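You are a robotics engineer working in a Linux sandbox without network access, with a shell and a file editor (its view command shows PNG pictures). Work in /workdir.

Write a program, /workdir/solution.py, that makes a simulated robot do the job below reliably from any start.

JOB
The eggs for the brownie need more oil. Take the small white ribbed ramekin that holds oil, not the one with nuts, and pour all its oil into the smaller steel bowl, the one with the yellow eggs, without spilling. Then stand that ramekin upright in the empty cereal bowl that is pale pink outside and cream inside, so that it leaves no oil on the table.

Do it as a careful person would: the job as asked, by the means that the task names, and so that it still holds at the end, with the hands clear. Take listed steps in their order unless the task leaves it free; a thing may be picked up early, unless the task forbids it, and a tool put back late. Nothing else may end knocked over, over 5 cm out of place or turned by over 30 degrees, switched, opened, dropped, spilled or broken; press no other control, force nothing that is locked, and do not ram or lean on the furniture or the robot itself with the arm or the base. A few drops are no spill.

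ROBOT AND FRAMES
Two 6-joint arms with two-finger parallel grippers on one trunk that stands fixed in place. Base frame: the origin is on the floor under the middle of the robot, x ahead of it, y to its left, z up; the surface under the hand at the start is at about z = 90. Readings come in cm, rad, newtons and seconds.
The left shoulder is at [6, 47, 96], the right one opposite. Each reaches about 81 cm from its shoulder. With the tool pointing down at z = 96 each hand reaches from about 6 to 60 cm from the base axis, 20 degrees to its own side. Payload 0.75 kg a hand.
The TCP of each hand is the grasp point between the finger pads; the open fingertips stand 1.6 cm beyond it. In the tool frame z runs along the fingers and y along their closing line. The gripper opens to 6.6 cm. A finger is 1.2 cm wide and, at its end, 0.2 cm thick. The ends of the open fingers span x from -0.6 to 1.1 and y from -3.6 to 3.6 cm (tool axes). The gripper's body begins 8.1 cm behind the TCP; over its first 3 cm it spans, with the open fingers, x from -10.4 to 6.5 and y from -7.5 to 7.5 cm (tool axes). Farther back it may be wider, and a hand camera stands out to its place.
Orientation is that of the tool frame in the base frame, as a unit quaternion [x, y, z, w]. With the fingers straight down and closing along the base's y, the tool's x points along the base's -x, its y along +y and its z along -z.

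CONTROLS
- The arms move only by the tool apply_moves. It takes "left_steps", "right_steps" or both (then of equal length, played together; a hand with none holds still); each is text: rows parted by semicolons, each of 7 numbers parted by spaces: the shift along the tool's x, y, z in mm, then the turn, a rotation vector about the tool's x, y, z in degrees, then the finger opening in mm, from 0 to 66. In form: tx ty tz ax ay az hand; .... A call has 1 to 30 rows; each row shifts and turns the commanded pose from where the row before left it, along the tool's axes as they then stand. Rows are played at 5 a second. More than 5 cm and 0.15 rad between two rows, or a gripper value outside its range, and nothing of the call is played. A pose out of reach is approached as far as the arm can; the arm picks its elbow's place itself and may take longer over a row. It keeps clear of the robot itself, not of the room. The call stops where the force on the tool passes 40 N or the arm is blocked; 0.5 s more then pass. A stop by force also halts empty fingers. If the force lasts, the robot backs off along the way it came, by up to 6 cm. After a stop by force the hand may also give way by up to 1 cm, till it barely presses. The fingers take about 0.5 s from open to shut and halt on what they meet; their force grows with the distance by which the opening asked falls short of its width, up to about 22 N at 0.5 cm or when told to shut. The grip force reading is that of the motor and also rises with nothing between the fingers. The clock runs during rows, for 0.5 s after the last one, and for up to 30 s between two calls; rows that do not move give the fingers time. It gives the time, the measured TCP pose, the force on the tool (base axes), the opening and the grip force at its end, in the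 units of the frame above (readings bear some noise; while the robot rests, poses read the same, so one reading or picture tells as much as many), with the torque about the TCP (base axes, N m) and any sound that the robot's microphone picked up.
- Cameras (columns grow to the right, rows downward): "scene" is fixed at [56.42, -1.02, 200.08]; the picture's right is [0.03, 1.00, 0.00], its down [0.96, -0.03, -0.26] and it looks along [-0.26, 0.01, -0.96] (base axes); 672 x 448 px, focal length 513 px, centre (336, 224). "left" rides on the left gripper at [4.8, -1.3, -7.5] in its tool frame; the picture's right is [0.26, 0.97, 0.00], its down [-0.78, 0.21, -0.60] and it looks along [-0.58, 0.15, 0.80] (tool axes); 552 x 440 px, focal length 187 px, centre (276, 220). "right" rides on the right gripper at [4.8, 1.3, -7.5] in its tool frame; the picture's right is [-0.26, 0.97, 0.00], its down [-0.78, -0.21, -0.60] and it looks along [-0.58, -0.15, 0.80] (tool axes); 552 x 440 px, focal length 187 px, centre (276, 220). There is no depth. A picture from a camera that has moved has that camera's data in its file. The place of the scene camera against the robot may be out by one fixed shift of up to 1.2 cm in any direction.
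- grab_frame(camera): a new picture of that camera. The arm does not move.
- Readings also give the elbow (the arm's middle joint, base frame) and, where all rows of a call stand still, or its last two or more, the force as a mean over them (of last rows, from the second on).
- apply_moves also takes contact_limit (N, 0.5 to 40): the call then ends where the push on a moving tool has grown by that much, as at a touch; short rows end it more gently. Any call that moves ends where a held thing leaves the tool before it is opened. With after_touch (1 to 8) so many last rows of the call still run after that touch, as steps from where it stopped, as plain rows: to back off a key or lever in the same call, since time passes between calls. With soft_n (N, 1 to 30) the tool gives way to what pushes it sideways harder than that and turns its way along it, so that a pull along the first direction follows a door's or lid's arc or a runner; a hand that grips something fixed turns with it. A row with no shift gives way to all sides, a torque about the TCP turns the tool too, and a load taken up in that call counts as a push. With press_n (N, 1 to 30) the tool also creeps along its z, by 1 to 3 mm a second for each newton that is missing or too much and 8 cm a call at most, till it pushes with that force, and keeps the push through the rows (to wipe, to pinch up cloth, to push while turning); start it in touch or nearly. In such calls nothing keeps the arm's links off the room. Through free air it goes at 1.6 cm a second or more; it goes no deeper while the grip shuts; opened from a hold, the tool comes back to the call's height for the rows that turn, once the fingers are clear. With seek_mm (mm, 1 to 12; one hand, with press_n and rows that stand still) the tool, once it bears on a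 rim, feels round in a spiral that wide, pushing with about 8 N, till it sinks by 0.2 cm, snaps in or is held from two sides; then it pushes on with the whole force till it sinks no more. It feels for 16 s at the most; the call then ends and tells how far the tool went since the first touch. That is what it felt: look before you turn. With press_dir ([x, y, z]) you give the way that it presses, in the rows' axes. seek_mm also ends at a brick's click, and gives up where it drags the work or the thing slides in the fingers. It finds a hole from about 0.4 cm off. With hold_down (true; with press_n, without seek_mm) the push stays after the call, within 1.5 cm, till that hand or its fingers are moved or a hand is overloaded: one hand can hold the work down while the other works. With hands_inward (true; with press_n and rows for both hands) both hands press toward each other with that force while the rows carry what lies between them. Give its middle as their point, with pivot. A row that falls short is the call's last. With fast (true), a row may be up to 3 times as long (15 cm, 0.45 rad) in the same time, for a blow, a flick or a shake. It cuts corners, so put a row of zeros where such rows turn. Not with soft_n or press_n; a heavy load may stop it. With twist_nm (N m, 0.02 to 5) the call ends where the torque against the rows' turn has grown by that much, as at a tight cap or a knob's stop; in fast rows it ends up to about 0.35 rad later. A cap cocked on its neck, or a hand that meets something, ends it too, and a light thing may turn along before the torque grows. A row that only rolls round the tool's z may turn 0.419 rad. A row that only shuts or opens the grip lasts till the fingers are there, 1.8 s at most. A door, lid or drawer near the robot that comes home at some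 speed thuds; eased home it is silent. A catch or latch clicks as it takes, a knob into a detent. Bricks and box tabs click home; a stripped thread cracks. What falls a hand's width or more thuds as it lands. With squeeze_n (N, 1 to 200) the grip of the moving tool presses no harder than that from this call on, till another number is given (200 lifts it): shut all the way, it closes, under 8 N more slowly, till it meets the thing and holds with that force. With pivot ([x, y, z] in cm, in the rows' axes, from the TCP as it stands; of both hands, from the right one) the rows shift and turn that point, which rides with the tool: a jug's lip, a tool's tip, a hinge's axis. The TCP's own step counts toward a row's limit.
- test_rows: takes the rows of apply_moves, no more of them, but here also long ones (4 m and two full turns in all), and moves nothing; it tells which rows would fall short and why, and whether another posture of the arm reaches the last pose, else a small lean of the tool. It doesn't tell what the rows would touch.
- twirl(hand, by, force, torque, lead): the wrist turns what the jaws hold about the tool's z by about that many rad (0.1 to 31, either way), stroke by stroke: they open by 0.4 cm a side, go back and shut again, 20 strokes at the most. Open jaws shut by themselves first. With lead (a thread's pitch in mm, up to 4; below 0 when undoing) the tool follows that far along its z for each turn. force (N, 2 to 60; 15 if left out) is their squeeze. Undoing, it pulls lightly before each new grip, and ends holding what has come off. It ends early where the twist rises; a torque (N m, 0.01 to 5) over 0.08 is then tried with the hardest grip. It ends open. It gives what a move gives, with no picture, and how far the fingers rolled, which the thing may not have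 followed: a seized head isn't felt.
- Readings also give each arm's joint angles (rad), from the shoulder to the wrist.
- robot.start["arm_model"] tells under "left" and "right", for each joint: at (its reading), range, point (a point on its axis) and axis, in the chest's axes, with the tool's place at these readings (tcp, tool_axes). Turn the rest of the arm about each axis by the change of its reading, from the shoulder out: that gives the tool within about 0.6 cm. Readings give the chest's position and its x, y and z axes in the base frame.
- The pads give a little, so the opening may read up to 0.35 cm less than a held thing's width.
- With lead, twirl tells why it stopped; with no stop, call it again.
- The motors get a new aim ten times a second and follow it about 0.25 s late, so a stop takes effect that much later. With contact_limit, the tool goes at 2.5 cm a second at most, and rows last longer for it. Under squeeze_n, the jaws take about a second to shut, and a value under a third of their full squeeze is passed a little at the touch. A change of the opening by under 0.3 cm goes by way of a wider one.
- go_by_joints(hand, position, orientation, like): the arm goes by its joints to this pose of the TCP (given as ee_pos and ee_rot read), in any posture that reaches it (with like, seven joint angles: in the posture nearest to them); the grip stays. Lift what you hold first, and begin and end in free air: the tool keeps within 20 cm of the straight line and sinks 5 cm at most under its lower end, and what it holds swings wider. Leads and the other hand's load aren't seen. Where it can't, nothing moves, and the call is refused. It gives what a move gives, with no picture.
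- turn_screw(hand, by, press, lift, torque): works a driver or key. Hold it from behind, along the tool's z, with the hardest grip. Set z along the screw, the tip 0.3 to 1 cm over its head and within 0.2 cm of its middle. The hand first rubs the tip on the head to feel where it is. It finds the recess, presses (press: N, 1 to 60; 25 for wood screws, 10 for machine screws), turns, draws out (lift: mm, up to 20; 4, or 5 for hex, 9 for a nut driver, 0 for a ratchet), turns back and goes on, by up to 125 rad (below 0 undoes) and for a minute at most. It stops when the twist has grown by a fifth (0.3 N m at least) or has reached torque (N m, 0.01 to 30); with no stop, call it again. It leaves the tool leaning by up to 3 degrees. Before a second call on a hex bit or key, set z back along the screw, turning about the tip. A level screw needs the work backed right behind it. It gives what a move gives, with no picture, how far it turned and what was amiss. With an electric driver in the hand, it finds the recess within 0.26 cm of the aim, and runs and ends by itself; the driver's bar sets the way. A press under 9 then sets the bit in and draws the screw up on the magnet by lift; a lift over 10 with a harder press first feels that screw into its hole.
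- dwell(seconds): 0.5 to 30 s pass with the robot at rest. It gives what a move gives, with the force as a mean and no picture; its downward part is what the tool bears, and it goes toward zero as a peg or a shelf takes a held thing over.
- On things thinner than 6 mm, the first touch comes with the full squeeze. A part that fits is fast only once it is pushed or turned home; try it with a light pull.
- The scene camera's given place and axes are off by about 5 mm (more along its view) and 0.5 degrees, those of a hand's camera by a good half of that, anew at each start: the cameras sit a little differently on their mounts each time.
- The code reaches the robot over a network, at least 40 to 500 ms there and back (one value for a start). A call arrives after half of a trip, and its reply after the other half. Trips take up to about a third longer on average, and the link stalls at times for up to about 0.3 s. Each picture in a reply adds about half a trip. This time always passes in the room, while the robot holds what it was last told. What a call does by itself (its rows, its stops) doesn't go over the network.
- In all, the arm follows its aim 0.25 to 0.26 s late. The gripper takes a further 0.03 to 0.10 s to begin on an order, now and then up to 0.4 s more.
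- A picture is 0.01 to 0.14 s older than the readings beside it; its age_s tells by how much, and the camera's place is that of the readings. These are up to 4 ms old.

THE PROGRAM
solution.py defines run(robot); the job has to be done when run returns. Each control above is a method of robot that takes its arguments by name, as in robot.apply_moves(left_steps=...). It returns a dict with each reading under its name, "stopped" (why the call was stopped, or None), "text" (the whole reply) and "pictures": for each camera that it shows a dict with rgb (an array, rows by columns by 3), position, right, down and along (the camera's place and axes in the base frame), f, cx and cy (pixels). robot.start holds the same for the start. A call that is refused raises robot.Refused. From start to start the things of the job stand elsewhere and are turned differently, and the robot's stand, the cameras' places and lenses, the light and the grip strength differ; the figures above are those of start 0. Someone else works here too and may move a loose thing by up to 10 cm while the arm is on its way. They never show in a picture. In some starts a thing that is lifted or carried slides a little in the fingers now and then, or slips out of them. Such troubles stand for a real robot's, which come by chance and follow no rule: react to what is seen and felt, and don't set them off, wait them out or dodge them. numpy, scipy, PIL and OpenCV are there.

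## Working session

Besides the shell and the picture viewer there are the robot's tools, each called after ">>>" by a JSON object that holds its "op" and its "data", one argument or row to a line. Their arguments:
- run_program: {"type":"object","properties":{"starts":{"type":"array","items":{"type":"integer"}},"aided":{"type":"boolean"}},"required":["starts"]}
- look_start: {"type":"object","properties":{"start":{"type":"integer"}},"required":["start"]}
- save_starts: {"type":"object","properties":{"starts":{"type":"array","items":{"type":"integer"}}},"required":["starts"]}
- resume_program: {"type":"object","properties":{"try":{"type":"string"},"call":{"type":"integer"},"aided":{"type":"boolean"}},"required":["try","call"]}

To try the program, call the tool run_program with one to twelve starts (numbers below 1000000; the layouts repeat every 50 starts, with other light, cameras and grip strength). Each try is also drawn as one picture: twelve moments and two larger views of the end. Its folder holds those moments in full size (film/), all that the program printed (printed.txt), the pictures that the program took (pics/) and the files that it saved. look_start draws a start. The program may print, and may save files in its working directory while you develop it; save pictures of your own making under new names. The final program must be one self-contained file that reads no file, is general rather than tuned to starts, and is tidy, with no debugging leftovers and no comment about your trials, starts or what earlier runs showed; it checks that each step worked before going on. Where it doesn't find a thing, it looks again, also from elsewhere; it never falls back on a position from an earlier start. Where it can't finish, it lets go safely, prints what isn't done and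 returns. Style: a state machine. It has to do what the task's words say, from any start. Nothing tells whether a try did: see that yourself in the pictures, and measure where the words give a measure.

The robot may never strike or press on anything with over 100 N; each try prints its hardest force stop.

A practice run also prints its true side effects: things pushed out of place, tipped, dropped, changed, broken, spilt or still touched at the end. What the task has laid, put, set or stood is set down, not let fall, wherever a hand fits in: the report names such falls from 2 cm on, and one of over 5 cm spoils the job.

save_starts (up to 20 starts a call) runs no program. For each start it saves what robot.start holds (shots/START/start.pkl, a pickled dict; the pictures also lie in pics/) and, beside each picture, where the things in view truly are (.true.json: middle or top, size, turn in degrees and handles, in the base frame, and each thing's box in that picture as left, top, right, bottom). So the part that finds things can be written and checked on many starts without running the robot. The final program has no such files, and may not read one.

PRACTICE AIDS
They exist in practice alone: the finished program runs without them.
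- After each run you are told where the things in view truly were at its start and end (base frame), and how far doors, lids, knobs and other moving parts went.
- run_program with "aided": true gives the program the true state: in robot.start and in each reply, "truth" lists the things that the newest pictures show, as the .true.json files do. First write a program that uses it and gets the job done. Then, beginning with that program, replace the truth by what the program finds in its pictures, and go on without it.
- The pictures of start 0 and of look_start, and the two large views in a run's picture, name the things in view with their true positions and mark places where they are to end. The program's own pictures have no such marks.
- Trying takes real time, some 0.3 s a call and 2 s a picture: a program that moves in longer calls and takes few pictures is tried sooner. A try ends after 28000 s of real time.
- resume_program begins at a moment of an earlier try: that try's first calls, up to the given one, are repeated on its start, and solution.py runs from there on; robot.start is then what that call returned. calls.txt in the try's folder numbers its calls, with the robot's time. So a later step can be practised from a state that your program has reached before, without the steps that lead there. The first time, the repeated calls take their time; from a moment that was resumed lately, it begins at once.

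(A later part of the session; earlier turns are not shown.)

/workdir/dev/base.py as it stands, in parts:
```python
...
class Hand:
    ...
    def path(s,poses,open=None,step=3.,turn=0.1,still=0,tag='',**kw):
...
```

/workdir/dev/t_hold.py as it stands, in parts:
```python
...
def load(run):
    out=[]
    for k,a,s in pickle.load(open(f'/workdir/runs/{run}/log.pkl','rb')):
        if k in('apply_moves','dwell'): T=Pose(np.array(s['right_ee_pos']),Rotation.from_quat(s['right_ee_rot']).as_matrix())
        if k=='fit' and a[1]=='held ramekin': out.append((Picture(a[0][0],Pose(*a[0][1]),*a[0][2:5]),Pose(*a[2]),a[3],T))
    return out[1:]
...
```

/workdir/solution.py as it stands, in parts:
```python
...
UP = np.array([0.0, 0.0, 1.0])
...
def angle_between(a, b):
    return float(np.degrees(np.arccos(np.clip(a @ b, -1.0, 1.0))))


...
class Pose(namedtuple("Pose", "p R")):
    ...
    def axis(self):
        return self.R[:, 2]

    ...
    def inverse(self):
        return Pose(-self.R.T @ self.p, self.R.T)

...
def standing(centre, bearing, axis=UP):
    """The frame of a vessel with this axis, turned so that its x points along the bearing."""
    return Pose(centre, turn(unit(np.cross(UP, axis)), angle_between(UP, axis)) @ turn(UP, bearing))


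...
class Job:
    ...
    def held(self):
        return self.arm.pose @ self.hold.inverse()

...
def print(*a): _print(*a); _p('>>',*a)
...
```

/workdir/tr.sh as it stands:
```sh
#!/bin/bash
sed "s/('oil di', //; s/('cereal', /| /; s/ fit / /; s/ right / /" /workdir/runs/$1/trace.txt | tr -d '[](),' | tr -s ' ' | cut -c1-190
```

>>> {"op": "run_program", "data": {
  "starts": [30,35,37],
  "aided": true
}}

```text
start 30: the program ran to its end; ended at 340 s after 124 calls; force stops 0; side effects: none; picture: runs/025_start30/film.png
truly, at the start (base frame, cm): oil dish middle [30.1, -6.9, 92.3], turned -93.0 degrees; small mixing bowl middle [48.2, 8.9, 95.0], turned 90.0 degrees; pink bowl top [47.2, -13.3, 90.7], turned 99.0 degrees; large mixing bowl middle [52.2, 33.4, 96.1], turned 90.0 degrees; fork middle [57.3, 39.4, 98.0], turned -111.0 degrees; hazelnut dish middle [42.0, 69.5, 92.3], turned 90.0 degrees; lid middle [34.0, 80.0, 102.0], turned 75.0 degrees; cereal bowl middle [47.2, -13.3, 93.1], turned 99.0 degrees; cake tin middle [41.5, -33.5, 93.7], turned 90.0 degrees; small hanging ring middle [40.3, 15.1, 96.5], turned to 90.0 degrees (shut 8.0, open 100.0); cocoa tin middle [34.0, 80.0, 96.3], turned 75.0 degrees; serving tray middle [51.9, 22.3, 91.5], turned 90.0 degrees; fork middle [51.7, 7.1, 95.6], turned 170.0 degrees
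truly, at the end (base frame, cm): oil dish middle [47.7, -14.0, 94.1], turned -97.0 degrees; small mixing bowl middle [48.2, 8.9, 95.0], turned 90.0 degrees; pink bowl top [47.2, -13.8, 90.7], turned 108.0 degrees; silicone spatula middle [41.5, -49.5, 90.6], turned -178.0 degrees; cake tin middle [41.5, -33.5, 93.7], turned 90.0 degrees; large mixing bowl middle [52.2, 33.4, 96.1], turned 90.0 degrees; fork middle [57.1, 39.1, 97.8], turned -110.0 degrees; whisk middle [42.5, -59.0, 92.7], turned 168.0 degrees; hazelnut dish middle [42.0, 69.5, 92.3], turned 90.0 degrees; lid middle [34.0, 80.0, 102.0], turned 75.0 degrees; small hanging ring middle [40.3, 15.1, 96.5], turned to 90.0 degrees (shut 8.0, open 100.0); cocoa tin middle [34.0, 80.0, 96.3], turned 75.0 degrees; wooden spoon middle [59.5, -54.5, 90.8], turned 93.0 degrees; serving tray middle [51.9, 22.3, 91.5], turned 90.0 degrees
truly, parts that move: small hanging ring turns from 8 (shut) to 100 (open) degrees: 90 at the start, 90 to 90 on the way, 90 at the end; large hanging ring turns from 8 (shut) to 100 (open) degrees: 36.8 at the start, 36.8 to 37.2 on the way, 37.2 at the end
grasp: the fingers did not close on the ramekin's wall
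approach: the hand camera does not show the empty ramekin where it should be
approach: the hand camera does not show the empty ramekin where it should be
approach: the hand camera does not show the empty ramekin where it should be
approach: the hand camera does not show the empty ramekin where it should be
approach: the hand camera does not show the empty ramekin where it should be
approach: the hand camera does not show the empty ramekin where it should be
approach: the hand camera does not show the empty ramekin where it should be
approach: the hand camera does not show the empty ramekin where it should be
approach: the hand camera does not show the empty ramekin where it should be
Not done: the ramekin was not seen standing upright in the cereal bowl.

start 35: the program ran to its end; ended at 179 s after 74 calls; force stops 0; side effects: none; picture: runs/025_start35/film.png
truly, at the start (base frame, cm): oil dish middle [32.2, 6.0, 92.3], turned 90.0 degrees; small mixing bowl middle [48.2, 13.9, 95.0], turned 90.0 degrees; pink bowl top [41.1, -8.2, 90.7], turned 172.0 degrees; silicone spatula middle [41.5, -44.5, 90.6], turned -178.0 degrees; whisk middle [42.5, -54.0, 92.7], turned 168.0 degrees; cake tin middle [41.5, -28.5, 93.7], turned 90.0 degrees; fork middle [51.7, 12.1, 95.6], turned 170.0 degrees; cereal bowl middle [41.1, -8.2, 93.1], turned 172.0 degrees; wooden spoon middle [59.5, -49.5, 90.8], turned 93.0 degrees; serving tray middle [51.9, 27.2, 91.5], turned 90.0 degrees; large mixing bowl middle [52.2, 38.4, 96.1], turned 90.0 degrees
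truly, at the end (base frame, cm): oil dish middle [40.3, -8.2, 94.1], turned 77.0 degrees; small mixing bowl middle [48.2, 13.9, 95.0], turned 90.0 degrees; pink bowl top [40.4, -8.2, 90.7], turned 166.0 degrees; silicone spatula middle [41.5, -44.5, 90.6], turned -178.0 degrees; whisk middle [42.5, -54.0, 92.7], turned 168.0 degrees; large mixing bowl middle [52.2, 38.4, 96.1], turned 90.0 degrees; cake tin middle [41.5, -28.5, 93.7], turned 90.0 degrees; fork middle [57.3, 44.3, 98.0], turned -110.0 degrees; hazelnut dish middle [42.0, 74.5, 92.3], turned 90.0 degrees; wooden spoon middle [59.5, -49.5, 90.8], turned 93.0 degrees; lid middle [34.0, 85.0, 102.0], turned 75.0 degrees; serving tray middle [51.9, 27.2, 91.5], turned 90.0 degrees; large hanging ring middle [63.2, 28.4, 99.2], turned to 34.8 degrees (shut 8.0, open 100.0); cocoa tin middle [34.0, 85.0, 96.3], turned 75.0 degrees; split ring middle [64.5, 28.0, 97.3], turned to 0.0 degrees (shut -70.0, open 70.0)
truly, parts that move: large hanging ring turns from 8 (shut) to 100 (open) degrees: 33 at the start, 33 to 34.8 on the way, 34.8 at the end; split ring turns from -70 (shut) to 70 (open) degrees: 0 at the start, 0 to 0 on the way, 0 at the end; small hanging ring turns from 8 (shut) to 100 (open) degrees: 90 at the start, 90 to 90 on the way, 90 at the end
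lift: the fingers have lost what they held

start 37: the program ran to its end; ended at 191 s after 93 calls; force stops 0; side effects: none; picture: runs/025_start37/film.png
truly, at the start (base frame, cm): oil dish middle [30.4, 6.2, 92.3], turned -4.0 degrees; small mixing bowl middle [48.2, 8.9, 95.0], turned 90.0 degrees; pink bowl top [41.2, -12.9, 90.7], turned -69.0 degrees; silicone spatula middle [41.5, -49.5, 90.6], turned -178.0 degrees; small hanging ring middle [40.3, 15.1, 96.5], turned to 90.0 degrees (shut 8.0, open 100.0); cake tin middle [41.5, -33.5, 93.7], turned 90.0 degrees; whisk middle [42.5, -59.0, 92.7], turned 168.0 degrees; fork middle [51.7, 7.1, 95.6], turned 170.0 degrees; wooden spoon middle [59.5, -54.5, 90.8], turned 93.0 degrees; serving tray middle [51.9, 22.2, 91.5], turned 90.0 degrees; cereal bowl middle [41.2, -12.9, 93.1], turned -69.0 degrees; large mixing bowl middle [52.2, 33.4, 96.1], turned 90.0 degrees; large hanging ring middle [63.2, 23.3, 99.2], turned to 33.0 degrees (shut 8.0, open 100.0)
truly, at the end (base frame, cm): oil dish middle [40.7, -12.7, 94.0], turned -29.0 degrees; small mixing bowl middle [48.2, 8.9, 95.0], turned 90.0 degrees; pink bowl top [40.8, -12.8, 90.7], turned -71.0 degrees; silicone spatula middle [41.5, -49.5, 90.6], turned -178.0 degrees; cake tin middle [41.5, -33.5, 93.7], turned 90.0 degrees; whisk middle [42.5, -59.0, 92.7], turned 168.0 degrees; large mixing bowl middle [52.2, 33.4, 96.1], turned 90.0 degrees; fork middle [57.3, 39.3, 98.0], turned -110.0 degrees; hazelnut dish middle [42.0, 69.5, 92.3], turned 90.0 degrees; small hanging ring middle [40.3, 15.1, 96.5], turned to 90.0 degrees (shut 8.0, open 100.0); cocoa tin middle [34.0, 80.0, 96.3], turned 75.0 degrees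; wooden spoon middle [59.5, -54.5, 90.8], turned 93.0 degrees; serving tray middle [51.9, 22.2, 91.5], turned 90.0 degrees; cereal bowl middle [40.8, -12.8, 93.1], turned -71.0 degrees; large hanging ring middle [63.2, 23.4, 99.2], turned to 34.5 degrees (shut 8.0, open 100.0)
truly, parts that move: small hanging ring turns from 8 (shut) to 100 (open) degrees: 90 at the start, 90 to 90 on the way, 90 at the end; large hanging ring turns from 8 (shut) to 100 (open) degrees: 33 at the start, 33 to 34.5 on the way, 34.5 at the end; split ring turns from -70 (shut) to 70 (open) degrees: 0 at the start, 0 to 0 on the way, 0 at the end
lift: the fingers have lost what they held
lift: stopped in row 9 (right hand): the held thing left the tool; the commanded pose is now the measured one
```

```bash
cd /workdir && ./tr.sh 025_start37 | cut -c1-170 | sed -n '/== grasp/,/== carry/p' | grep -v 'find\|pic .* scene' ; echo; ./tr.sh 025_start35 | cut -c1-170 | sed -n '/== grasp/,/== survey/p' | head -20
```

```text
== grasp lean 35
 mv 12 r t 23.2 26.9 7.2 97.2 err 0.03 -0.09 -0.33 F 2. 4. 7. w 2.99 el 1.43 lead -34 -2 -9 2
 mv 13 r t 25.6 26.7 7.3 94.4 err -0.11 0.07 0.03 F 1. 3. 6. w 2.99 el 1.47 lead -34 -2 -9 2
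 mv 14 r t 27.2 26.7 7.3 94.1 err 0.06 0.03 0. F 0. 1. 6. w 2.99 el 1.47 lead -34 -2 -9 6
== lift
 mv 18 r t 33.4 26.9 7.3 96.4 err -0.08 0.1 0.47 F -1. 0. -10. w 0.0 el 1.43 lead -34 -2 -9 6
>> lift: the fingers have lost what they held
== recover
 pic 19 30.1 6.4 92.3 0 | 41.2 -12.9 93.1 0
 pic 21 30.1 6.4 92.3 0 | 41.2 -12.9 93.1 0
 mv 22 r t 38.4 26.9 7.4 102.6 err -0.09 0.01 -0.74 F 1. 0. -10. w 0.6 el 1.31 lead -34 -2 -9 6
== survey
== withdraw
 mv 23 r t 40.9 26.8 7.4 107. err -0.25 0.1 -0.66 F -7. -17. -9. w 0.6 el 1.16 lead -34 -2 -16 6
 mv 24 r t 46.1 30. -47. 118. err -0.29 0.06 0.51 F -10. 1. -14. w 0.6 el 1.48 lead -34 -2 -16 6
== approach
 mv 28 r t 56.5 25.1 7.2 101.9 err -0.16 0.09 -0.03 F -0. 4. 7. w 6.63 el 1.32 lead -34 -3 -16 8
 pic 30 30.1 6.4 92.3 0 | 41.2 -12.9 93.1 0
 full 29.75 5.64 94.19 d -0.05 -1.96 -0.41 ax 3.2 -2.4 sc 0.61
 mv 31 r t 60.6 26.3 7.4 98.3 err -0.04 -0.01 -0.02 F -0. 3. 6. w 6.63 el 1.41 lead -34 0 -16 1
 pic 33 30.1 6.4 92.3 0 | 41.2 -12.9 93.1 0
 full 30.11 5.6 94.39 d 0.36 -0.04 0.2 ax 3.6 -2.4 sc 0.60
== grasp lean 35
 mv 35 r t 65.4 26.6 7.4 97.2 err 0.01 0. -0.05 F -1. 1. 6. w 3.01 el 1.42 lead -34 1 -16 -1
 mv 36 r t 67.9 26.4 7.6 94.3 err -0.2 0.11 -0. F 2. 3. 6. w 3.01 el 1.47 lead -34 1 -16 -1
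 mv 37 r t 69.5 26.4 7.6 94. err 0.16 -0.07 -0.11 F -0. -1. 5. w 3.01 el 1.47 lead -34 1 -16 1
== lift
!! 41 't: 75.8' 'stopped in row 9 right hand: the held thing left the tool; the commanded pose is now the measured one'
 mv 41 r t 75.8 26.7 7.4 96.3 err -0.01 0.22 0.76 F -0. -0. -0. w 0.01 el 1.42 lead -34 1 -16 1
>> lift: stopped in row 9 right hand: the held thing left the tool; the commanded pose is now the measured one
== recover
 pic 42 30.5 6.4 92.3 0 | 41.2 -12.9 93.1 0
 pic 44 30.5 6.4 92.3 0 | 41.2 -12.9 93.1 0
 mv 45 r t 80.7 26.7 7.7 102.6 err -0.21 0.07 0.65 F -0. 1. -10. w 0.61 el 1.28 lead -34 1 -16 1
== survey
== withdraw
 mv 46 r t 83.0 26.5 7.7 107. err -0.19 0.03 0.56 F -4. -8. -8. w 0.61 el 1.16 lead -34 1 -18 1
 mv 47 r t 88.2 30. -47. 118. err -0.28 -0.39 0.21 F -9. 2. -13. w 0.61 el 1.49 lead -34 1 -18 1
== approach
 mv 51 r t 98.5 25.5 7.2 101.9 err -0.11 -0. 0.98 F 1. 3. 8. w 6.53 el 1.32 lead -34 12 -18 2
 pic 53 30.5 6.4 92.3 0 | 41.2 -12.9 93.1 0
 full 30.06 5.56 94.23 d -0.14 -2.04 -0.37 ax 3.7 -2.1 sc 0.64
 mv 54 r t 102.8 26.6 7.4 98.3 err 0.02 0.08 0.41 F 1. 4. 7. w 6.53 el 1.39 lead -34 16 -18 1
 pic 56 30.5 6.4 92.3 0 | 41.2 -12.9 93.1 0
 full 30.45 5.52 94.42 d 0.39 -0.04 0.19 ax 3.6 -2.5 sc 0.61
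== grasp lean 35
 mv 58 r t 107.5 26.9 7.4 97.2 err 0.08 0.02 0.07 F 1. 1. 5. w 2.93 el 1.41 lead -34 14 -18 6
 mv 59 r t 110.0 26.7 7.5 94.3 err -0.14 0.1 0.04 F 1. 0. 5. w 2.93 el 1.46 lead -34 14 -18 6
 mv 60 r t 111.6 26.7 7.5 94. err 0.1 -0.03 -0.02 F -1. -1. 5. w 2.93 el 1.47 lead -34 15 -18 3
== lift
 mv 64 r t 117.8 26.9 7.4 96.4 err -0.02 0.21 1.26 F 1. 2. -13. w 0.66 el 1.41 lead -24 15 -8 3
 pic 65 30.2 6.8 96.0 1 | 41.2 -12.9 93.1 0
 held 30.57 5.79 98.18 d -0.04 0.16 0.14 ax 3.5 -3.6 sc 0.66 hold 0.17 4.04 -0.83 0. -0.1
 mv 66 r t 122.1 26.9 7.6 107. err -0.03 -0.03 0.37 F -5. -12. -12. w 0.66 el 1.16 lead -24 15 -7 3
== carry

== grasp lean 35
 mv 12 r t 26.5 28.5 7.8 98. err 0.06 -0.08 -0.16 F -0. 1. 5. w 2.98 el 1.39 lead -34 -1 -9 3
 mv 13 r t 29.1 28.3 8.1 95.1 err 0.04 -0.06 -0.03 F 3. 5. 7. w 2.98 el 1.42 lead -34 -1 -9 3
 mv 14 r t 31.0 28.3 8.1 94.8 err 0.03 -0.04 0. F 1. 4. 6. w 2.98 el 1.43 lead -34 -1 -9 4
== lift
 mv 18 r t 38.0 28.3 8. 97.1 err -0.04 0.09 0.69 F -2. -2. -9. w 0.01 el 1.38 lead -34 -1 -9 4
>> lift: the fingers have lost what they held
== recover
 pic 19 31.8 6.5 92.3 0 | 41.1 -8.2 93.1 0
 pic 21 31.8 6.5 92.3 0 | 41.1 -8.2 93.1 0
 mv 22 r t 44.2 28.3 8.1 103.5 err 0. 0.06 -0.43 F 3. 4. -6. w 0.61 el 1.25 lead -34 -1 -9 4
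== survey
== grasp lean 35
 mv 35 r t 74.4 28. 8.3 98. err -0.03 0.05 0.01 F -1. 2. 5. w 3.01 el 1.36 lead -34 -3 -14 5
 mv 36 r t 77.1 27.8 8.5 95.1 err 0.06 -0.03 0.07 F 2. 4. 6. w 3.01 el 1.41 lead -34 -3 -14 5
 mv 37 r t 79.0 27.8 8.5 94.8 err 0.02 -0.05 -0.06 F 4. 6. 6. w 3.01 el 1.42 lead -34 -2 -14 2
== lift
 mv 41 r t 85.8 27.7 8.5 97.2 err -0.02 0.16 0.2 F -2. -2. -12. w 0.65 el 1.36 lead -36 -2 -7 2
 pic 42 31.1 7.0 94.9 2 | 41.1 -8.2 93.1 0
 held 31.22 6.49 97.75 d -0.07 0.06 0.1 ax 5.9 -6.4 sc 0.63 hold 0.27 4.01 -0.97 -0.7 -2.6
```

```bash
cd /workdir && ./tr.sh 025_start30 | cut -c1-170 | sed -n '/== lift/,$p' | head -95
```

```text
== lift
 mv 17 r t 41.4 27.5 -3.2 96. err 0. 0.12 1.09 F 1. 0. -12. w 0.76 el 1.85 lead -21 11 -8 4
 pic 18 30.4 -6.9 95.8 4 | 47.2 -13.3 93.1 0
 held 30.61 -5.49 98.51 d -0. 0.07 0.09 ax -7.8 0.7 sc 0.62 hold 0.22 4.09 -0.96 -1.3 -2.2
 mv 19 r t 47.0 27.5 -3.1 107. err -0.18 0.02 0.48 F 1. 0. -12. w 0.76 el 1.62 lead -15 11 -7 4
== carry
 pic 20 29.8 -6.3 106.2 5 | 47.2 -13.3 93.1 0
 held 30.41 -5.49 108.9 d -0.02 0.01 0.01 ax -7.5 0.2 sc 0.66 hold 0.23 4.07 -0.99 -1. -2.4
 mv 21 r t 52.4 36.5 5.6 107.4 err 0. 0.03 -0.25 F -15. -22. -13. w 0.76 el 0.89 lead -15 8 -6 4
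 pic 22 scene 39.8 3.3 106.7 10 | 47.2 -13.3 93.1 0
 find egg 50. 8.6
== pour
 mv 23 r t 56.4 38.8 10. 108.8 err 0.08 0.11 0.1 F 0. 1. 4. w 0.76 el 0.89 lead -15 5 -6 5
 pic 24 43.2 7.7 108.6 29 | 47.2 -13.3 93.1 0
 held 42.73 8.23 108.87 d 0.08 0.03 -0.18 ax 3.8 -18.9 sc 0.66 hold 0.22 4.16 -0.82 -0.4 -2.5
 mv 26 r t 68.4 45.4 11.2 112.2 err 0.14 0.01 0.33 F 0. 2. 3. w 0.74 el 0.91 lead -15 4 -6 6
 pic 27 49.3 9.1 111.4 88 | 47.2 -13.3 93.1 0
 held 47.19 10.23 108.68 d 0.01 -0.15 0.01 ax 27.8 -48.9 sc 0.64 hold 0.28 4.18 -0.87 -1.1 -1.3
 mv 28 r t 76.8 50.4 7.1 113.1 err 0.2 0.03 -0.29 F -6. -4. 1. w 0.69 el 0.92 lead -15 1 -6 8
== drain
 pic 30 52.4 5.1 113.0 125 | 47.2 -13.3 93.1 0
 held 49.22 7.4 108.68 d 0.45 -0.18 -0.16 ax 25.6 -44.5 sc 0.66 hold -0.01 4.14 -0.88 -2.3 4.3
== level
 mv 31 r t 91.4 36.3 5.2 107.5 err -0.14 0.11 -0.69 F 7. 10. -4. w 0.61 el 0.86 lead -24 1 -6 8
== aim
 pic 32 scene 39.4 3.4 106.3 18 | 47.2 -13.3 93.1 0
 find cere None
 mv 33 r t 94.4 35.4 4.1 109.6 err 0.01 0.03 0.21 F -1. -2. -12. w 0.61 el 0.84 lead -24 1 -2 8
 mv 34 r t 96.8 35.7 4.6 106.6 err -0.05 -0.04 0.39 F 8. 12. 6. w 0.61 el 0.95 lead -24 1 -2 9
 mv 35 r t 101.3 43. -10.8 104.5 err -0.18 -0.04 0.28 F 2. 3. 5. w 0.61 el 1.51 lead -24 7 -2 7
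 pic 36 45.3 -14.1 103.5 18 | 47.2 -13.3 93.1 0
 held 45.43 -14.02 105.29 d -0.03 -0.03 -0.37 ax -2.9 -9.2 sc 0.68 hold -0.06 4.08 -0.86 -10.1 -0.8
 cere 48. -13.9 95.55 d 0.26 -1.72 -0.85 ax -4.1 9.3 sc 0.63
 mv 37 r t 107.0 44.6 -10.2 100.4 err -0.01 -0.05 -0.03 F -12. -16. -8. w 0.61 el 1.31 lead -24 9 -4 7
 pic 38 46.6 -14.0 99.1 3 | 47.2 -13.3 93.1 0
 held 47.22 -13.17 101.91 d 0. -0.01 -0.01 ax -4. 9.1 sc 0.66 hold -0.06 4.09 -0.84 -10. -0.7
 cere 48.23 -13.35 96.65 d 0.22 0.55 1.1 ax -5.8 8.2 sc 0.66
== set_down
 mv 39 r t 112.2 45.4 -10. 98.2 err -0.19 0.11 -0.07 F 3. 3. 5. w 0.61 el 1.37 lead -24 10 -4 4
 mv 40 r t 114.7 45.5 -10.2 96.4 err -0.03 0.06 0.09 F 2. 3. 5. w 0.61 el 1.41 lead -24 12 -4 5
 mv 41 r t 117.3 45.7 -10.4 95.3 err -0.06 0.23 0.17 F -0. 4. 6. w 0.6 el 1.44 lead -24 12 -4 5
 pic 42 47.9 -14.1 94.3 3 | 47.4 -13.9 93.1 1
 pic 44 47.9 -14.3 94.1 9 | 47.5 -14.0 93.1 0
 mv 45 r t 124.2 45.7 -10.3 100.8 err -0.22 0.05 -0.55 F -0. -0. -10. w 1.1 el 1.32 lead -24 12 -4 5
== verify
 pic 46 47.9 -14.3 94.1 9 | 47.5 -14.0 93.1 0
 empt 48.47 -13.97 96.77 d 0.3 -0.89 -0.2 ax -13.6 12.5 sc 0.65
== grasp lean 35
 mv 48 r t 129.9 45.6 -10.2 97.8 err -0.01 0.06 -0.18 F 12. 13. 1. w 1.6 el 1.63 lead -26 12 -4 2
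 mv 49 r t 132.8 46.3 -10.9 95.1 err 0.18 0.05 0.38 F 1. 4. 8. w 1.59 el 1.67 lead -26 12 -4 2
 mv 50 r t 134.8 46.3 -10.9 94.8 err 0.16 0.08 0.48 F 3. 2. 9. w 1.55 el 1.67 lead -26 15 -4 6
 mv 51 r t 136.8 46.3 -10.9 94.8 err 0.11 -0.03 0.31 F 2. 4. 9. w 1.53 el 1.68 lead -26 18 -4 8
 mv 52 r t 138.9 46.3 -10.9 94.8 err 0.11 -0.01 0.29 F 2. 0. 10. w 1.54 el 1.68 lead -26 20 -4 9
>> grasp: the fingers did not close on the ramekin's wall
== recover
 pic 56 47.3 -13.9 94.5 24 | 47.4 -13.9 93.1 2
 pic 58 47.0 -13.9 94.7 28 | 47.2 -13.9 93.3 4
 mv 59 r t 150.9 46.1 -10.9 100.1 err -0.12 -0.1 -0.32 F -1. -1. -9. w 0.58 el 1.58 lead -26 20 -4 9
== survey
== withdraw
 mv 60 r t 154.2 46. -11. 107. err -0.22 -0.01 -0.2 F -1. -0. -8. w 0.58 el 1.41 lead -24 20 -11 9
 mv 61 r t 158.8 30. -47. 118. err 0.17 -0.18 -0.36 F -9. 2. -12. w 0.58 el 1.49 lead -24 20 -11 9
 pic 63 scene 47.7 -14.0 94.1 13 | 47.2 -13.8 93.1 0
 find egg 50. 8.6
 find empt 49.2 -14.8
 find cere 48.8 -14.2
== approach
 mv 64 r t 167.1 44.9 -12.8 103.6 err -0.04 -0.09 -0.75 F 3. 1. 6. w 6.6 el 1.57 lead -24 15 -11 2
 pic 65 scene 47.7 -14.0 94.1 13 | 47.2 -13.8 93.1 0
 find empt None
 pic 66 47.7 -14.0 94.1 13 | 47.2 -13.8 93.1 0
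 empt 47.72 -13.99 95.69 d -1.48 0.81 -0.61 ax -16.4 11. sc 0.70
 empt 47.72 -14. 95.69 d -1.48 0.8 -0.61 ax -16.4 10.9 sc 0.70
 empt 47.72 -13.99 95.69 d -1.48 0.81 -0.61 ax -16.5 11. sc 0.70
>> approach: the hand camera does not show the empty ramekin where it should be
== recover
== survey
== withdraw
 mv 67 r t 174.7 44.9 -12.9 107. err -0.04 0.09 -0.01 F -0. -0. -9. w 6.6 el 1.45 lead -25 15 -8 2
 mv 68 r t 179.1 30. -47. 118. err -0.36 -0.21 0.09 F -8. 2. -13. w 6.6 el 1.50 lead -25 15 -8 2
 pic 70 scene 47.7 -14.0 94.1 13
 find egg 50. 8.6
 find empt 49.2 -14.2
 find cere 48.8 -14.2
== approach
 mv 71 r t 187.0 44.9 -12.2 103.6 err 0.06 -0.21 -0.25 F 3. 2. 6. w 6.6 el 1.55 lead -25 13 -8 2
 pic 72 scene 47.7 -14.0 94.1 13 | 47.2 -13.8 93.1 0
 find empt 48.6 -14.2
 pic 73 47.7 -14.0 94.1 13 | 47.2 -13.8 93.1 0
 empt 47.8 -14.08 95.8 d -1.4 0.12 -0.5 ax -16.6 10.9 sc 0.71
 empt 47.8 -14.08 95.8 d -1.4 0.12 -0.5 ax -16.6 10.8 sc 0.71
 empt 47.8 -14.08 95.81 d -1.4 0.12 -0.49 ax -16.7 11. sc 0.71
>> approach: the hand camera does not show the empty ramekin where it should be
== recover
== survey
```

```bash
cd /workdir && grep -c 'lost what\|left the tool' runs/*/printed.txt | grep -v ':0' | tr '\n' ' '; echo; grep -c 'has slid' runs/*/printed.txt | grep -v ':0' | tr '\n' ' '; echo; ls runs | sed 's/.*start//' | sort -un | tr '\n' ' '; cat > dev/t_up.py <<'E'
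import pickle,glob,sys,numpy as np
sys.path.insert(0,'/workdir')
from solution import *
import builtins; print=builtins.print
A=[];G=[]
for d in sorted(glob.glob('runs/0[12]*')):
    try: L=pickle.load(open(d+'/log.pkl','rb'))
    except Exception as e: continue
    last=None; held=None; rec=None; rec2=[]
    for k,kw,r in L:
        if k=='grab_frame': last=r
        if k=='fit' and last is not None and 'truth' in last:
            name=kw[1]; P=Pose(*r[0]); T={t['name']:np.array(t.get('centre') or t['top']) for t in last['truth']}
            if name=='held ramekin': held=P
            if name=='cereal bowl' and 'oil dish' in T and 'cereal bowl' in T:
                m=(P.p-3.05*P.axis)-(held.p-2.3*held.axis); t=T['cereal bowl']-T['oil dish']
                rec=np.r_[m-t, m@standing(0,0,P.axis).R-t, np.degrees(P.axis[:2])]
    if rec is not None: A.append(rec); print(d[5:],rec.round(2))
A=np.array(A); print(len(A),'mean',A.mean(0).round(2),'rms',np.sqrt((A**2).mean(0)).round(2))
E
python3 dev/t_up.py | tail -60
```

```text
runs/008_start14/printed.txt:1 runs/011_start12/printed.txt:2 runs/013_start12/printed.txt:1 runs/017_start100/printed.txt:1 runs/018_start154/printed.txt:2 runs/020_start21/printed.txt:2 runs/020_start22/printed.txt:1 runs/024_start35/printed.txt:2 runs/024_start37/printed.txt:1 runs/025_start35/printed.txt:1 runs/025_start37/printed.txt:2 
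runs/017_start100/printed.txt:1 
0 1 2 3 4 5 6 7 8 9 10 11 12 13 14 15 16 17 18 19 20 21 22 23 24 25 26 27 28 29 30 31 32 33 34 35 36 37 38 39 50 51 53 58 59 60 62 63 65 68 71 72 100 103 112 116 118 152 154 155 157 010_start14 [ 0.15 -0.2  -0.55 -0.42 -0.01 -0.58 -4.44  1.46]
010_start3 [-0.04  0.04 -0.23  0.05 -0.04 -0.21  0.79 -0.61]
010_start5 [-0.47  0.06 -0.3  -0.49  0.08 -0.3  -0.18  0.15]
011_start0 [-0.61 -0.07  0.26 -0.24 -0.15  0.28  3.12 -0.67]
011_start1 [-0.25 -0.27  0.29 -0.3  -0.19  0.29 -0.36  0.63]
011_start18 [ 0.37 -0.42 -0.06 -0.1   0.01 -0.07 -3.52  3.2 ]
011_start6 [-0.66  0.11  0.28 -0.4  -0.16  0.3   2.04 -2.12]
012_start2 [ 0.14 -0.19 -0.05 -0.12  0.06 -0.06 -2.11  2.01]
012_start7 [-0.29  0.11 -0.05 -0.1  -0.11 -0.04  1.5  -1.75]
013_start12 [ 0.44 -0.2   0.06 -0.08 -0.06  0.03 -4.01  1.08]
013_start15 [ 0.13 -0.24 -0.25  0.12 -0.06 -0.24 -0.01  1.4 ]
013_start19 [-0.03 -0.01 -0.24 -0.02  0.14 -0.23  0.09  1.17]
013_start8 [-0.16 -0.17 -0.12 -0.09 -0.14 -0.1   0.55  0.25]
014_start10 [-0.   -0.09  0.05 -0.13 -0.17  0.01 -1.09 -0.64]
014_start11 [-0.39  0.44 -0.29  0.    0.02 -0.31  2.17 -2.28]
014_start13 [ 0.05 -0.15 -0.06 -0.16  0.12 -0.06 -1.71  2.16]
014_start9 [-0.07  0.34 -0.   -0.07  0.04 -0.02 -0.01 -2.39]
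015_start11 [-0.39  0.36 -0.2  -0.15  0.06 -0.21  1.8  -2.23]
015_start16 [-0.32  0.08 -0.11 -0.05 -0.09 -0.11  2.24 -1.38]
015_start17 [ 0.04  0.23 -0.15  0.01  0.05 -0.17 -0.26 -1.48]
015_start53 [-0.34 -0.02 -0.22 -0.05 -0.04 -0.18  2.34 -0.17]
016_start103 [-0.16  0.14 -0.15 -0.03 -0.04 -0.13  1.06 -1.45]
016_start59 [-0.01  0.35 -0.12 -0.01 -0.05 -0.16 -0.01 -3.17]
016_start60 [ 0.01  0.07 -0.12 -0.12 -0.05 -0.15 -1.02 -0.96]
016_start63 [ 0.13 -0.26 -0.1  -0.07  0.   -0.09 -1.47  2.04]
017_start112 [ 0.38 -0.22 -0.04 -0.08 -0.05 -0.06 -3.6   1.36]
017_start116 [-0.41  0.08 -0.18 -0.09 -0.04 -0.15  2.59 -0.98]
017_start118 [ 0.42 -0.55 -0.22 -0.16  0.16 -0.23 -4.37  5.31]
017_start50 [-0.44 -0.04 -0.1  -0.11 -0.12 -0.08  2.8  -0.67]
017_start51 [ 0.01 -0.15 -0.11 -0.08 -0.01 -0.1  -0.65  1.11]
017_start58 [-0.06 -0.16 -0.08 -0.12 -0.1  -0.08 -0.47  0.53]
017_start62 [ 0.31 -0.16 -0.04 -0.15 -0.01 -0.06 -3.66  1.17]
017_start65 [ 0.1   0.05 -0.14 -0.01  0.03 -0.15 -0.85 -0.18]
017_start68 [ 0.22 -0.46 -0.06 -0.18 -0.01 -0.04 -3.24  3.72]
018_start12 [ 0.46 -0.22 -0.06 -0.09 -0.03 -0.1  -4.36  1.52]
018_start152 [ 0.21 -0.25 -0.05 -0.06  0.05 -0.06 -2.09  2.34]
018_start154 [ 0.09 -0.36 -0.06 -0.13  0.09 -0.05 -1.76  3.6 ]
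018_start155 [-0.73  0.18 -0.14 -0.06  0.03 -0.08  5.29 -1.19]
018_start157 [-0.29  0.13 -0.18 -0.09 -0.05 -0.16  1.59 -1.42]
020_start21 [ 0.14  0.1  -0.07 -0.1  -0.13 -0.13 -1.89 -1.8 ]
020_start28 [-0.37  0.07 -0.11 -0.07  0.03 -0.08  2.33 -0.32]
021_start154 [ 0.25 -0.39 -0.11 -0.09  0.05 -0.11 -2.62  3.4 ]
021_start18 [ 0.39 -0.4  -0.09 -0.15  0.02 -0.09 -4.23  3.31]
021_start22 [ 0.07 -0.12  0.04 -0.21 -0.01  0.01 -2.22  0.85]
021_start71 [-0.13  0.   -0.02 -0.11 -0.12 -0.04  0.23 -1.02]
021_start72 [ 0.02 -0.11 -0.09 -0.07 -0.04 -0.09 -0.75  0.52]
022_start18 [ 0.47 -0.48 -0.24  0.   -0.04 -0.28 -3.63  3.47]
022_start21 [-0.06  0.02 -0.12  0.05  0.01 -0.12  0.84 -0.1 ]
022_start22 [ 0.05 -0.12 -0.06 -0.11  0.   -0.06 -1.32  1.03]
022_start29 [ 0.1   0.07  0.04 -0.1  -0.    0.01 -1.63 -0.56]
022_start71 [-0.06  0.09  0.01 -0.03 -0.14  0.01  0.16 -1.74]
022_start72 [ 0.13 -0.08  0.06 -0.16  0.05  0.01 -2.34  0.98]
025_start30 [ 0.56 -0.94  0.   -0.06 -0.07 -0.06 -5.77  8.22]
025_start35 [-0.39  0.32 -0.15 -0.04 -0.04 -0.15  2.8  -2.81]
025_start37 [-0.45  0.19 -0.16  0.   -0.14 -0.17  3.75 -2.69]
55 mean [-0.03 -0.07 -0.09 -0.1  -0.03 -0.1  -0.57  0.39] rms [0.31 0.26 0.16 0.15 0.08 0.17 2.5  2.23]
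```

```bash
cd /workdir && cat > dev/t_slip.py <<'E'
import pickle,glob,sys,numpy as np
sys.path.insert(0,'/workdir')
from solution import *
import builtins; print=builtins.print
for d in sorted(glob.glob('runs/0[012]*')):
    if d<'runs/011': continue
    try: L=pickle.load(open(d+'/log.pkl','rb'))
    except Exception as e: continue
    calls=[(k,kw,r) for k,kw,r in L]
    op=6.6; full=None
    for i,(k,kw,r) in enumerate(calls):
        if k=='fit' and kw[1]=='full ramekin': full=Pose(*r[0])
        if k=='apply_moves' and 'right_steps' in kw:
            o=float(kw['right_steps'].split()[-1])
            if o==0 and op>0 and full is not None:
                nxt=[]; hold=''
                for k2,kw2,r2 in calls[i+1:i+8]:
                    if k2=='apply_moves':
                        nxt.append(r2['right_gripper_width']); rr=r2
                        if nxt[-1]<0.15 or len(nxt)>1: break
                    if k2=='fit' and not hold:
                        T=Pose(np.array(rr['right_ee_pos']),Rotation.from_quat(rr['right_ee_rot']).as_matrix()); H=Pose(*r2[0]).inverse()@T
                        hold=str(H.p.round(2))+' lean %.0f roll %.1f'%(angle_between(H.axis,-UP),np.degrees(H.R[2,1]))
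                print(d[5:],'w',r['right_gripper_width'],'f',r['right_finger_force'],'ax',np.degrees(full.axis[:2]).round(0),nxt,hold,'LOST' if min(nxt)<0.15 else ''); full=None
            op=o
E
python3 dev/t_slip.py
```

```text
Traceback (most recent call last):
  File "/workdir/dev/t_slip.py", line 22, in <module>
    T=Pose(np.array(rr['right_ee_pos']),Rotation.from_quat(rr['right_ee_rot']).as_matrix()); H=Pose(*r2[0]).inverse()@T
                    ^^
NameError: name 'rr' is not defined. Did you mean: 'r'?
```

```bash
cd /workdir && sed -i "s/nxt=\[\]; hold=''/nxt=[]; hold=''; rr=r/" dev/t_slip.py && python3 dev/t_slip.py
```

```text
011_start0 w 0.64 f 22.3 ax [2. 1.] [0.63, 0.62] [ 0.02  4.   -0.39] lean 36 roll -1.3 
011_start1 w 0.54 f 27.4 ax [-2.  0.] [0.54, 0.54] [ 0.07  3.94 -0.45] lean 36 roll 0.1 
011_start12 w 0.72 f 33.0 ax [-6. -1.] [0.01] [ 0.29  3.95 -0.76] lean 37 roll -1.7 LOST
011_start12 w 0.58 f 31.4 ax [-6. -1.] [0.0] [-0.13  4.    0.04] lean 38 roll -0.4 LOST
011_start18 w 0.63 f 30.6 ax [-5.  2.] [0.63, 0.63] [-0.04  4.01 -0.42] lean 35 roll -1.0 
011_start6 w 0.73 f 25.7 ax [ 2. -1.] [0.73, 0.71] [ 0.15  4.13 -0.62] lean 35 roll -0.5 
012_start2 w 0.63 f 28.1 ax [-3. -0.] [0.63, 0.6] [ 0.23  4.03 -0.71] lean 35 roll 0.5 
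012_start7 w 0.62 f 32.6 ax [ 1. -1.] [0.61, 0.61] [ 0.19  4.06 -0.71] lean 35 roll -0.8 
013_start12 w 0.74 f 32.9 ax [-6. -1.] [0.44, 0.0] [ 0.28  3.87 -0.87] lean 36 roll -0.9 LOST
013_start12 w 0.67 f 32.6 ax [-6. -1.] [0.67, 0.66] [ 0.3   3.87 -0.94] lean 36 roll -1.6 
013_start15 w 0.65 f 25.1 ax [-2. -2.] [0.0] [ 0.17  3.92 -0.59] lean 35 roll -0.2 LOST
013_start15 w 0.54 f 24.8 ax [-1. -1.] [0.54, 0.49] [ 0.14  4.01 -0.62] lean 35 roll -0.3 
013_start19 w 0.61 f 30.9 ax [-3. -1.] [0.61, 0.61] [ 0.24  3.91 -0.85] lean 37 roll -1.4 
013_start8 w 0.74 f 33.0 ax [-1. -0.] [0.73, 0.73] [ 0.42  3.74 -1.19] lean 35 roll -1.5 
014_start10 w 0.6 f 20.8 ax [-2. -1.] [0.6, 0.6] [ 0.23  4.07 -0.77] lean 34 roll -2.2 
014_start11 w 0.62 f 33.0 ax [ 2. -3.] [0.61, 0.61] [ 0.29  4.02 -0.99] lean 34 roll -1.5 
014_start13 w 0.51 f 33.3 ax [-3.  0.] [0.51, 0.51] [ 0.02  4.08 -0.69] lean 34 roll 1.3 
014_start9 w 0.67 f 24.9 ax [ 0. -4.] [0.65, 0.65] [ 0.    4.17 -0.62] lean 32 roll -2.4 
015_start11 w 0.6 f 33.3 ax [ 2. -3.] [0.6, 0.59] [ 0.25  4.04 -0.82] lean 35 roll -1.4 
015_start16 w 0.55 f 33.2 ax [ 1. -0.] [0.55, 0.55] [ 0.22  4.05 -0.72] lean 34 roll -0.7 
015_start17 w 0.71 f 24.7 ax [-1. -3.] [0.7, 0.7] [ 0.09  4.07 -0.63] lean 34 roll -2.3 
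015_start53 w 0.71 f 33.1 ax [ 1. -0.] [0.7, 0.7] [ 0.17  4.08 -0.75] lean 34 roll -2.3 
016_start103 w 0.74 f 22.0 ax [ 1. -1.] [0.73, 0.75] [ 0.17  4.1  -0.79] lean 34 roll -2.1 
016_start59 w 0.76 f 21.4 ax [-0. -4.] [0.75, 0.75] [ 0.28  4.12 -0.93] lean 34 roll -1.6 
016_start60 w 0.7 f 33.3 ax [-2. -1.] [0.69, 0.69] [ 0.24  4.1  -0.74] lean 34 roll -2.0 
016_start63 w 0.63 f 33.1 ax [-3.  1.] [0.62, 0.62] [ 0.13  4.1  -0.83] lean 34 roll -0.4 
016_start63 w 0.52 f 32.9 ax [-3.  0.] [0.53, 0.52] [ 0.2   4.01 -0.91] lean 34 roll -0.3 
016_start63 w 0.53 f 32.6 ax [-3.  0.] [0.53, 0.53] [ 0.17  4.02 -0.76] lean 34 roll -0.2 
017_start100 w 0.65 f 30.7 ax [1. 0.] [0.6, 0.6] [-0.07  4.14 -0.32] lean 33 roll -3.6 
017_start100 w 0.65 f 30.9 ax [1. 0.] [0.64, 0.02] [ 0.03  4.16 -0.39] lean 33 roll -3.2 LOST
017_start112 w 0.73 f 32.9 ax [-6. -1.] [0.72, 0.72] [ 0.22  4.06 -0.84] lean 34 roll -1.8 
017_start116 w 0.65 f 31.6 ax [ 1. -0.] [0.63, 0.62] [ 0.08  4.08 -0.52] lean 34 roll -2.7 
017_start118 w 0.76 f 20.1 ax [-5.  2.] [0.74, 0.74] [ 0.41  4.01 -1.07] lean 33 roll -3.2 
017_start50 w 0.68 f 32.6 ax [1. 0.] [0.69, 0.69] [ 0.24  4.07 -0.79] lean 33 roll -3.0 
017_start51 w 0.68 f 33.2 ax [-2.  0.] [0.68, 0.67] [ 0.25  4.03 -0.9 ] lean 34 roll 0.7 
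017_start58 w 0.75 f 31.0 ax [-2. -1.] [0.74, 0.74] [ 0.22  4.08 -0.84] lean 34 roll -1.5 
017_start62 w 0.75 f 24.1 ax [-6. -1.] [0.76, 0.76] [ 0.27  4.02 -0.91] lean 34 roll -2.4 
017_start65 w 0.59 f 33.1 ax [-2. -2.] [0.59, 0.59] [ 0.03  4.05 -0.65] lean 34 roll 2.2 
017_start68 w 0.66 f 33.2 ax [-5.  2.] [0.65, 0.64] [ 0.09  4.13 -0.63] lean 33 roll -2.9 
018_start12 w 0.77 f 33.0 ax [-6. -1.] [0.78, 0.72] [ 0.26  4.02 -1.08] lean 34 roll -1.9 
018_start152 w 0.62 f 32.6 ax [-4. -0.] [0.62, 0.62] [ 0.31  3.99 -0.96] lean 35 roll 2.2 
018_start154 w 0.76 f 32.7 ax [-4.  0.] [0.7, 0.7] [ 0.11  4.1  -0.82] lean 31 roll -2.1 
018_start155 w 0.63 f 33.2 ax [ 4. -1.] [0.63, 0.63] [ 0.25  4.   -0.96] lean 34 roll -1.4 
018_start157 w 0.61 f 31.1 ax [ 1. -1.] [0.63, 0.63] [ 0.23  4.02 -0.96] lean 35 roll -0.6 
020_start21 w 0.98 f 30.0 ax [-1. -2.] [0.63, 0.01] [-0.04  4.12  0.11] lean 48 roll -2.4 LOST
020_start21 w 0.9 f 32.4 ax [-0. -1.] [0.52, 0.52] [ 0.04  4.09 -0.52] lean 34 roll -0.2 
020_start22 w 1.02 f 29.1 ax [-2. -0.] [0.91, 0.91] [ 0.28  4.02 -0.8 ] lean 45 roll -3.8 
020_start22 w 0.98 f 30.1 ax [-2. -0.] [0.91, 0.91] [ 0.32  3.99 -0.65] lean 47 roll -2.5 
020_start22 w 0.96 f 29.7 ax [-2. -0.] [0.9, 0.89] [ 0.28  4.01 -0.61] lean 46 roll -3.0 
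020_start22 w 0.93 f 31.5 ax [-2. -0.] [0.88, 0.88] [ 0.23  3.99 -0.6 ] lean 48 roll -3.9 
020_start28 w 0.74 f 32.9 ax [ 1. -1.] [0.71, 0.71] [ 0.31  4.06 -0.99] lean 34 roll -2.3 
020_start71 w 0.95 f 33.2 ax [-1. -1.] [0.62, 0.62] [ 0.16  4.   -0.68] lean 42 roll -0.4 
021_start154 w 0.75 f 33.2 ax [-4.  0.] [0.74, 0.74] [ 0.23  4.03 -0.86] lean 34 roll -1.7 
021_start18 w 0.69 f 32.5 ax [-5.  1.] [0.68, 0.68] [ 0.21  4.09 -0.89] lean 34 roll -2.9 
021_start21 w 0.87 f 33.0 ax [-1. -2.] [0.63, 0.63] [ 0.12  4.05 -0.61] lean 43 roll 0.2 
021_start22 w 1.04 f 29.4 ax [-2. -0.] [0.86, 0.86] [ 0.41  3.97 -0.82] lean 45 roll -2.6 
021_start71 w 1.0 f 29.8 ax [-1. -1.] [0.94, 0.94] [ 0.67  3.83 -0.88] lean 48 roll -1.1 
021_start72 w 0.85 f 23.4 ax [-2. -0.] [0.85, 0.85] [ 0.35  4.   -0.94] lean 42 roll -2.8 
022_start18 w 0.66 f 33.3 ax [-5.  2.] [0.64, 0.64] [ 0.08  4.13 -0.61] lean 33 roll -3.0 
022_start21 w 0.88 f 33.0 ax [-1. -1.] [0.72, 0.71] [ 0.24  4.05 -0.59] lean 45 roll -2.5 
022_start22 w 1.02 f 29.8 ax [-2. -0.] [0.89, 0.89] [ 0.35  4.04 -0.78] lean 45 roll -3.0 
022_start29 w 0.71 f 32.9 ax [-3. -2.] [0.69, 0.68] [ 0.09  4.12 -0.74] lean 33 roll -0.4 
022_start71 w 0.79 f 33.1 ax [-0. -1.] [0.75, 0.74] [ 0.18  3.98 -0.44] lean 47 roll -2.3 
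022_start72 w 1.02 f 26.7 ax [-2. -0.] [0.86, 0.85] [ 0.3   4.   -0.85] lean 45 roll -4.1 
025_start30 w 0.77 f 24.9 ax [-9.  5.] [0.76, 0.76] [ 0.22  4.09 -0.96] lean 34 roll -2.2 
025_start35 w 0.61 f 33.2 ax [ 4. -5.] [0.01]  LOST
025_start35 w 0.66 f 33.2 ax [ 4. -5.] [0.65, 0.62] [ 0.27  4.01 -0.97] lean 34 roll -2.6 
025_start37 w 0.73 f 24.2 ax [ 3. -2.] [0.0]  LOST
025_start37 w 0.68 f 24.3 ax [ 4. -2.] [0.01]  LOST
025_start37 w 0.66 f 23.8 ax [ 4. -2.] [0.66, 0.66] [ 0.17  4.04 -0.83] lean 35 roll -0.1 
```

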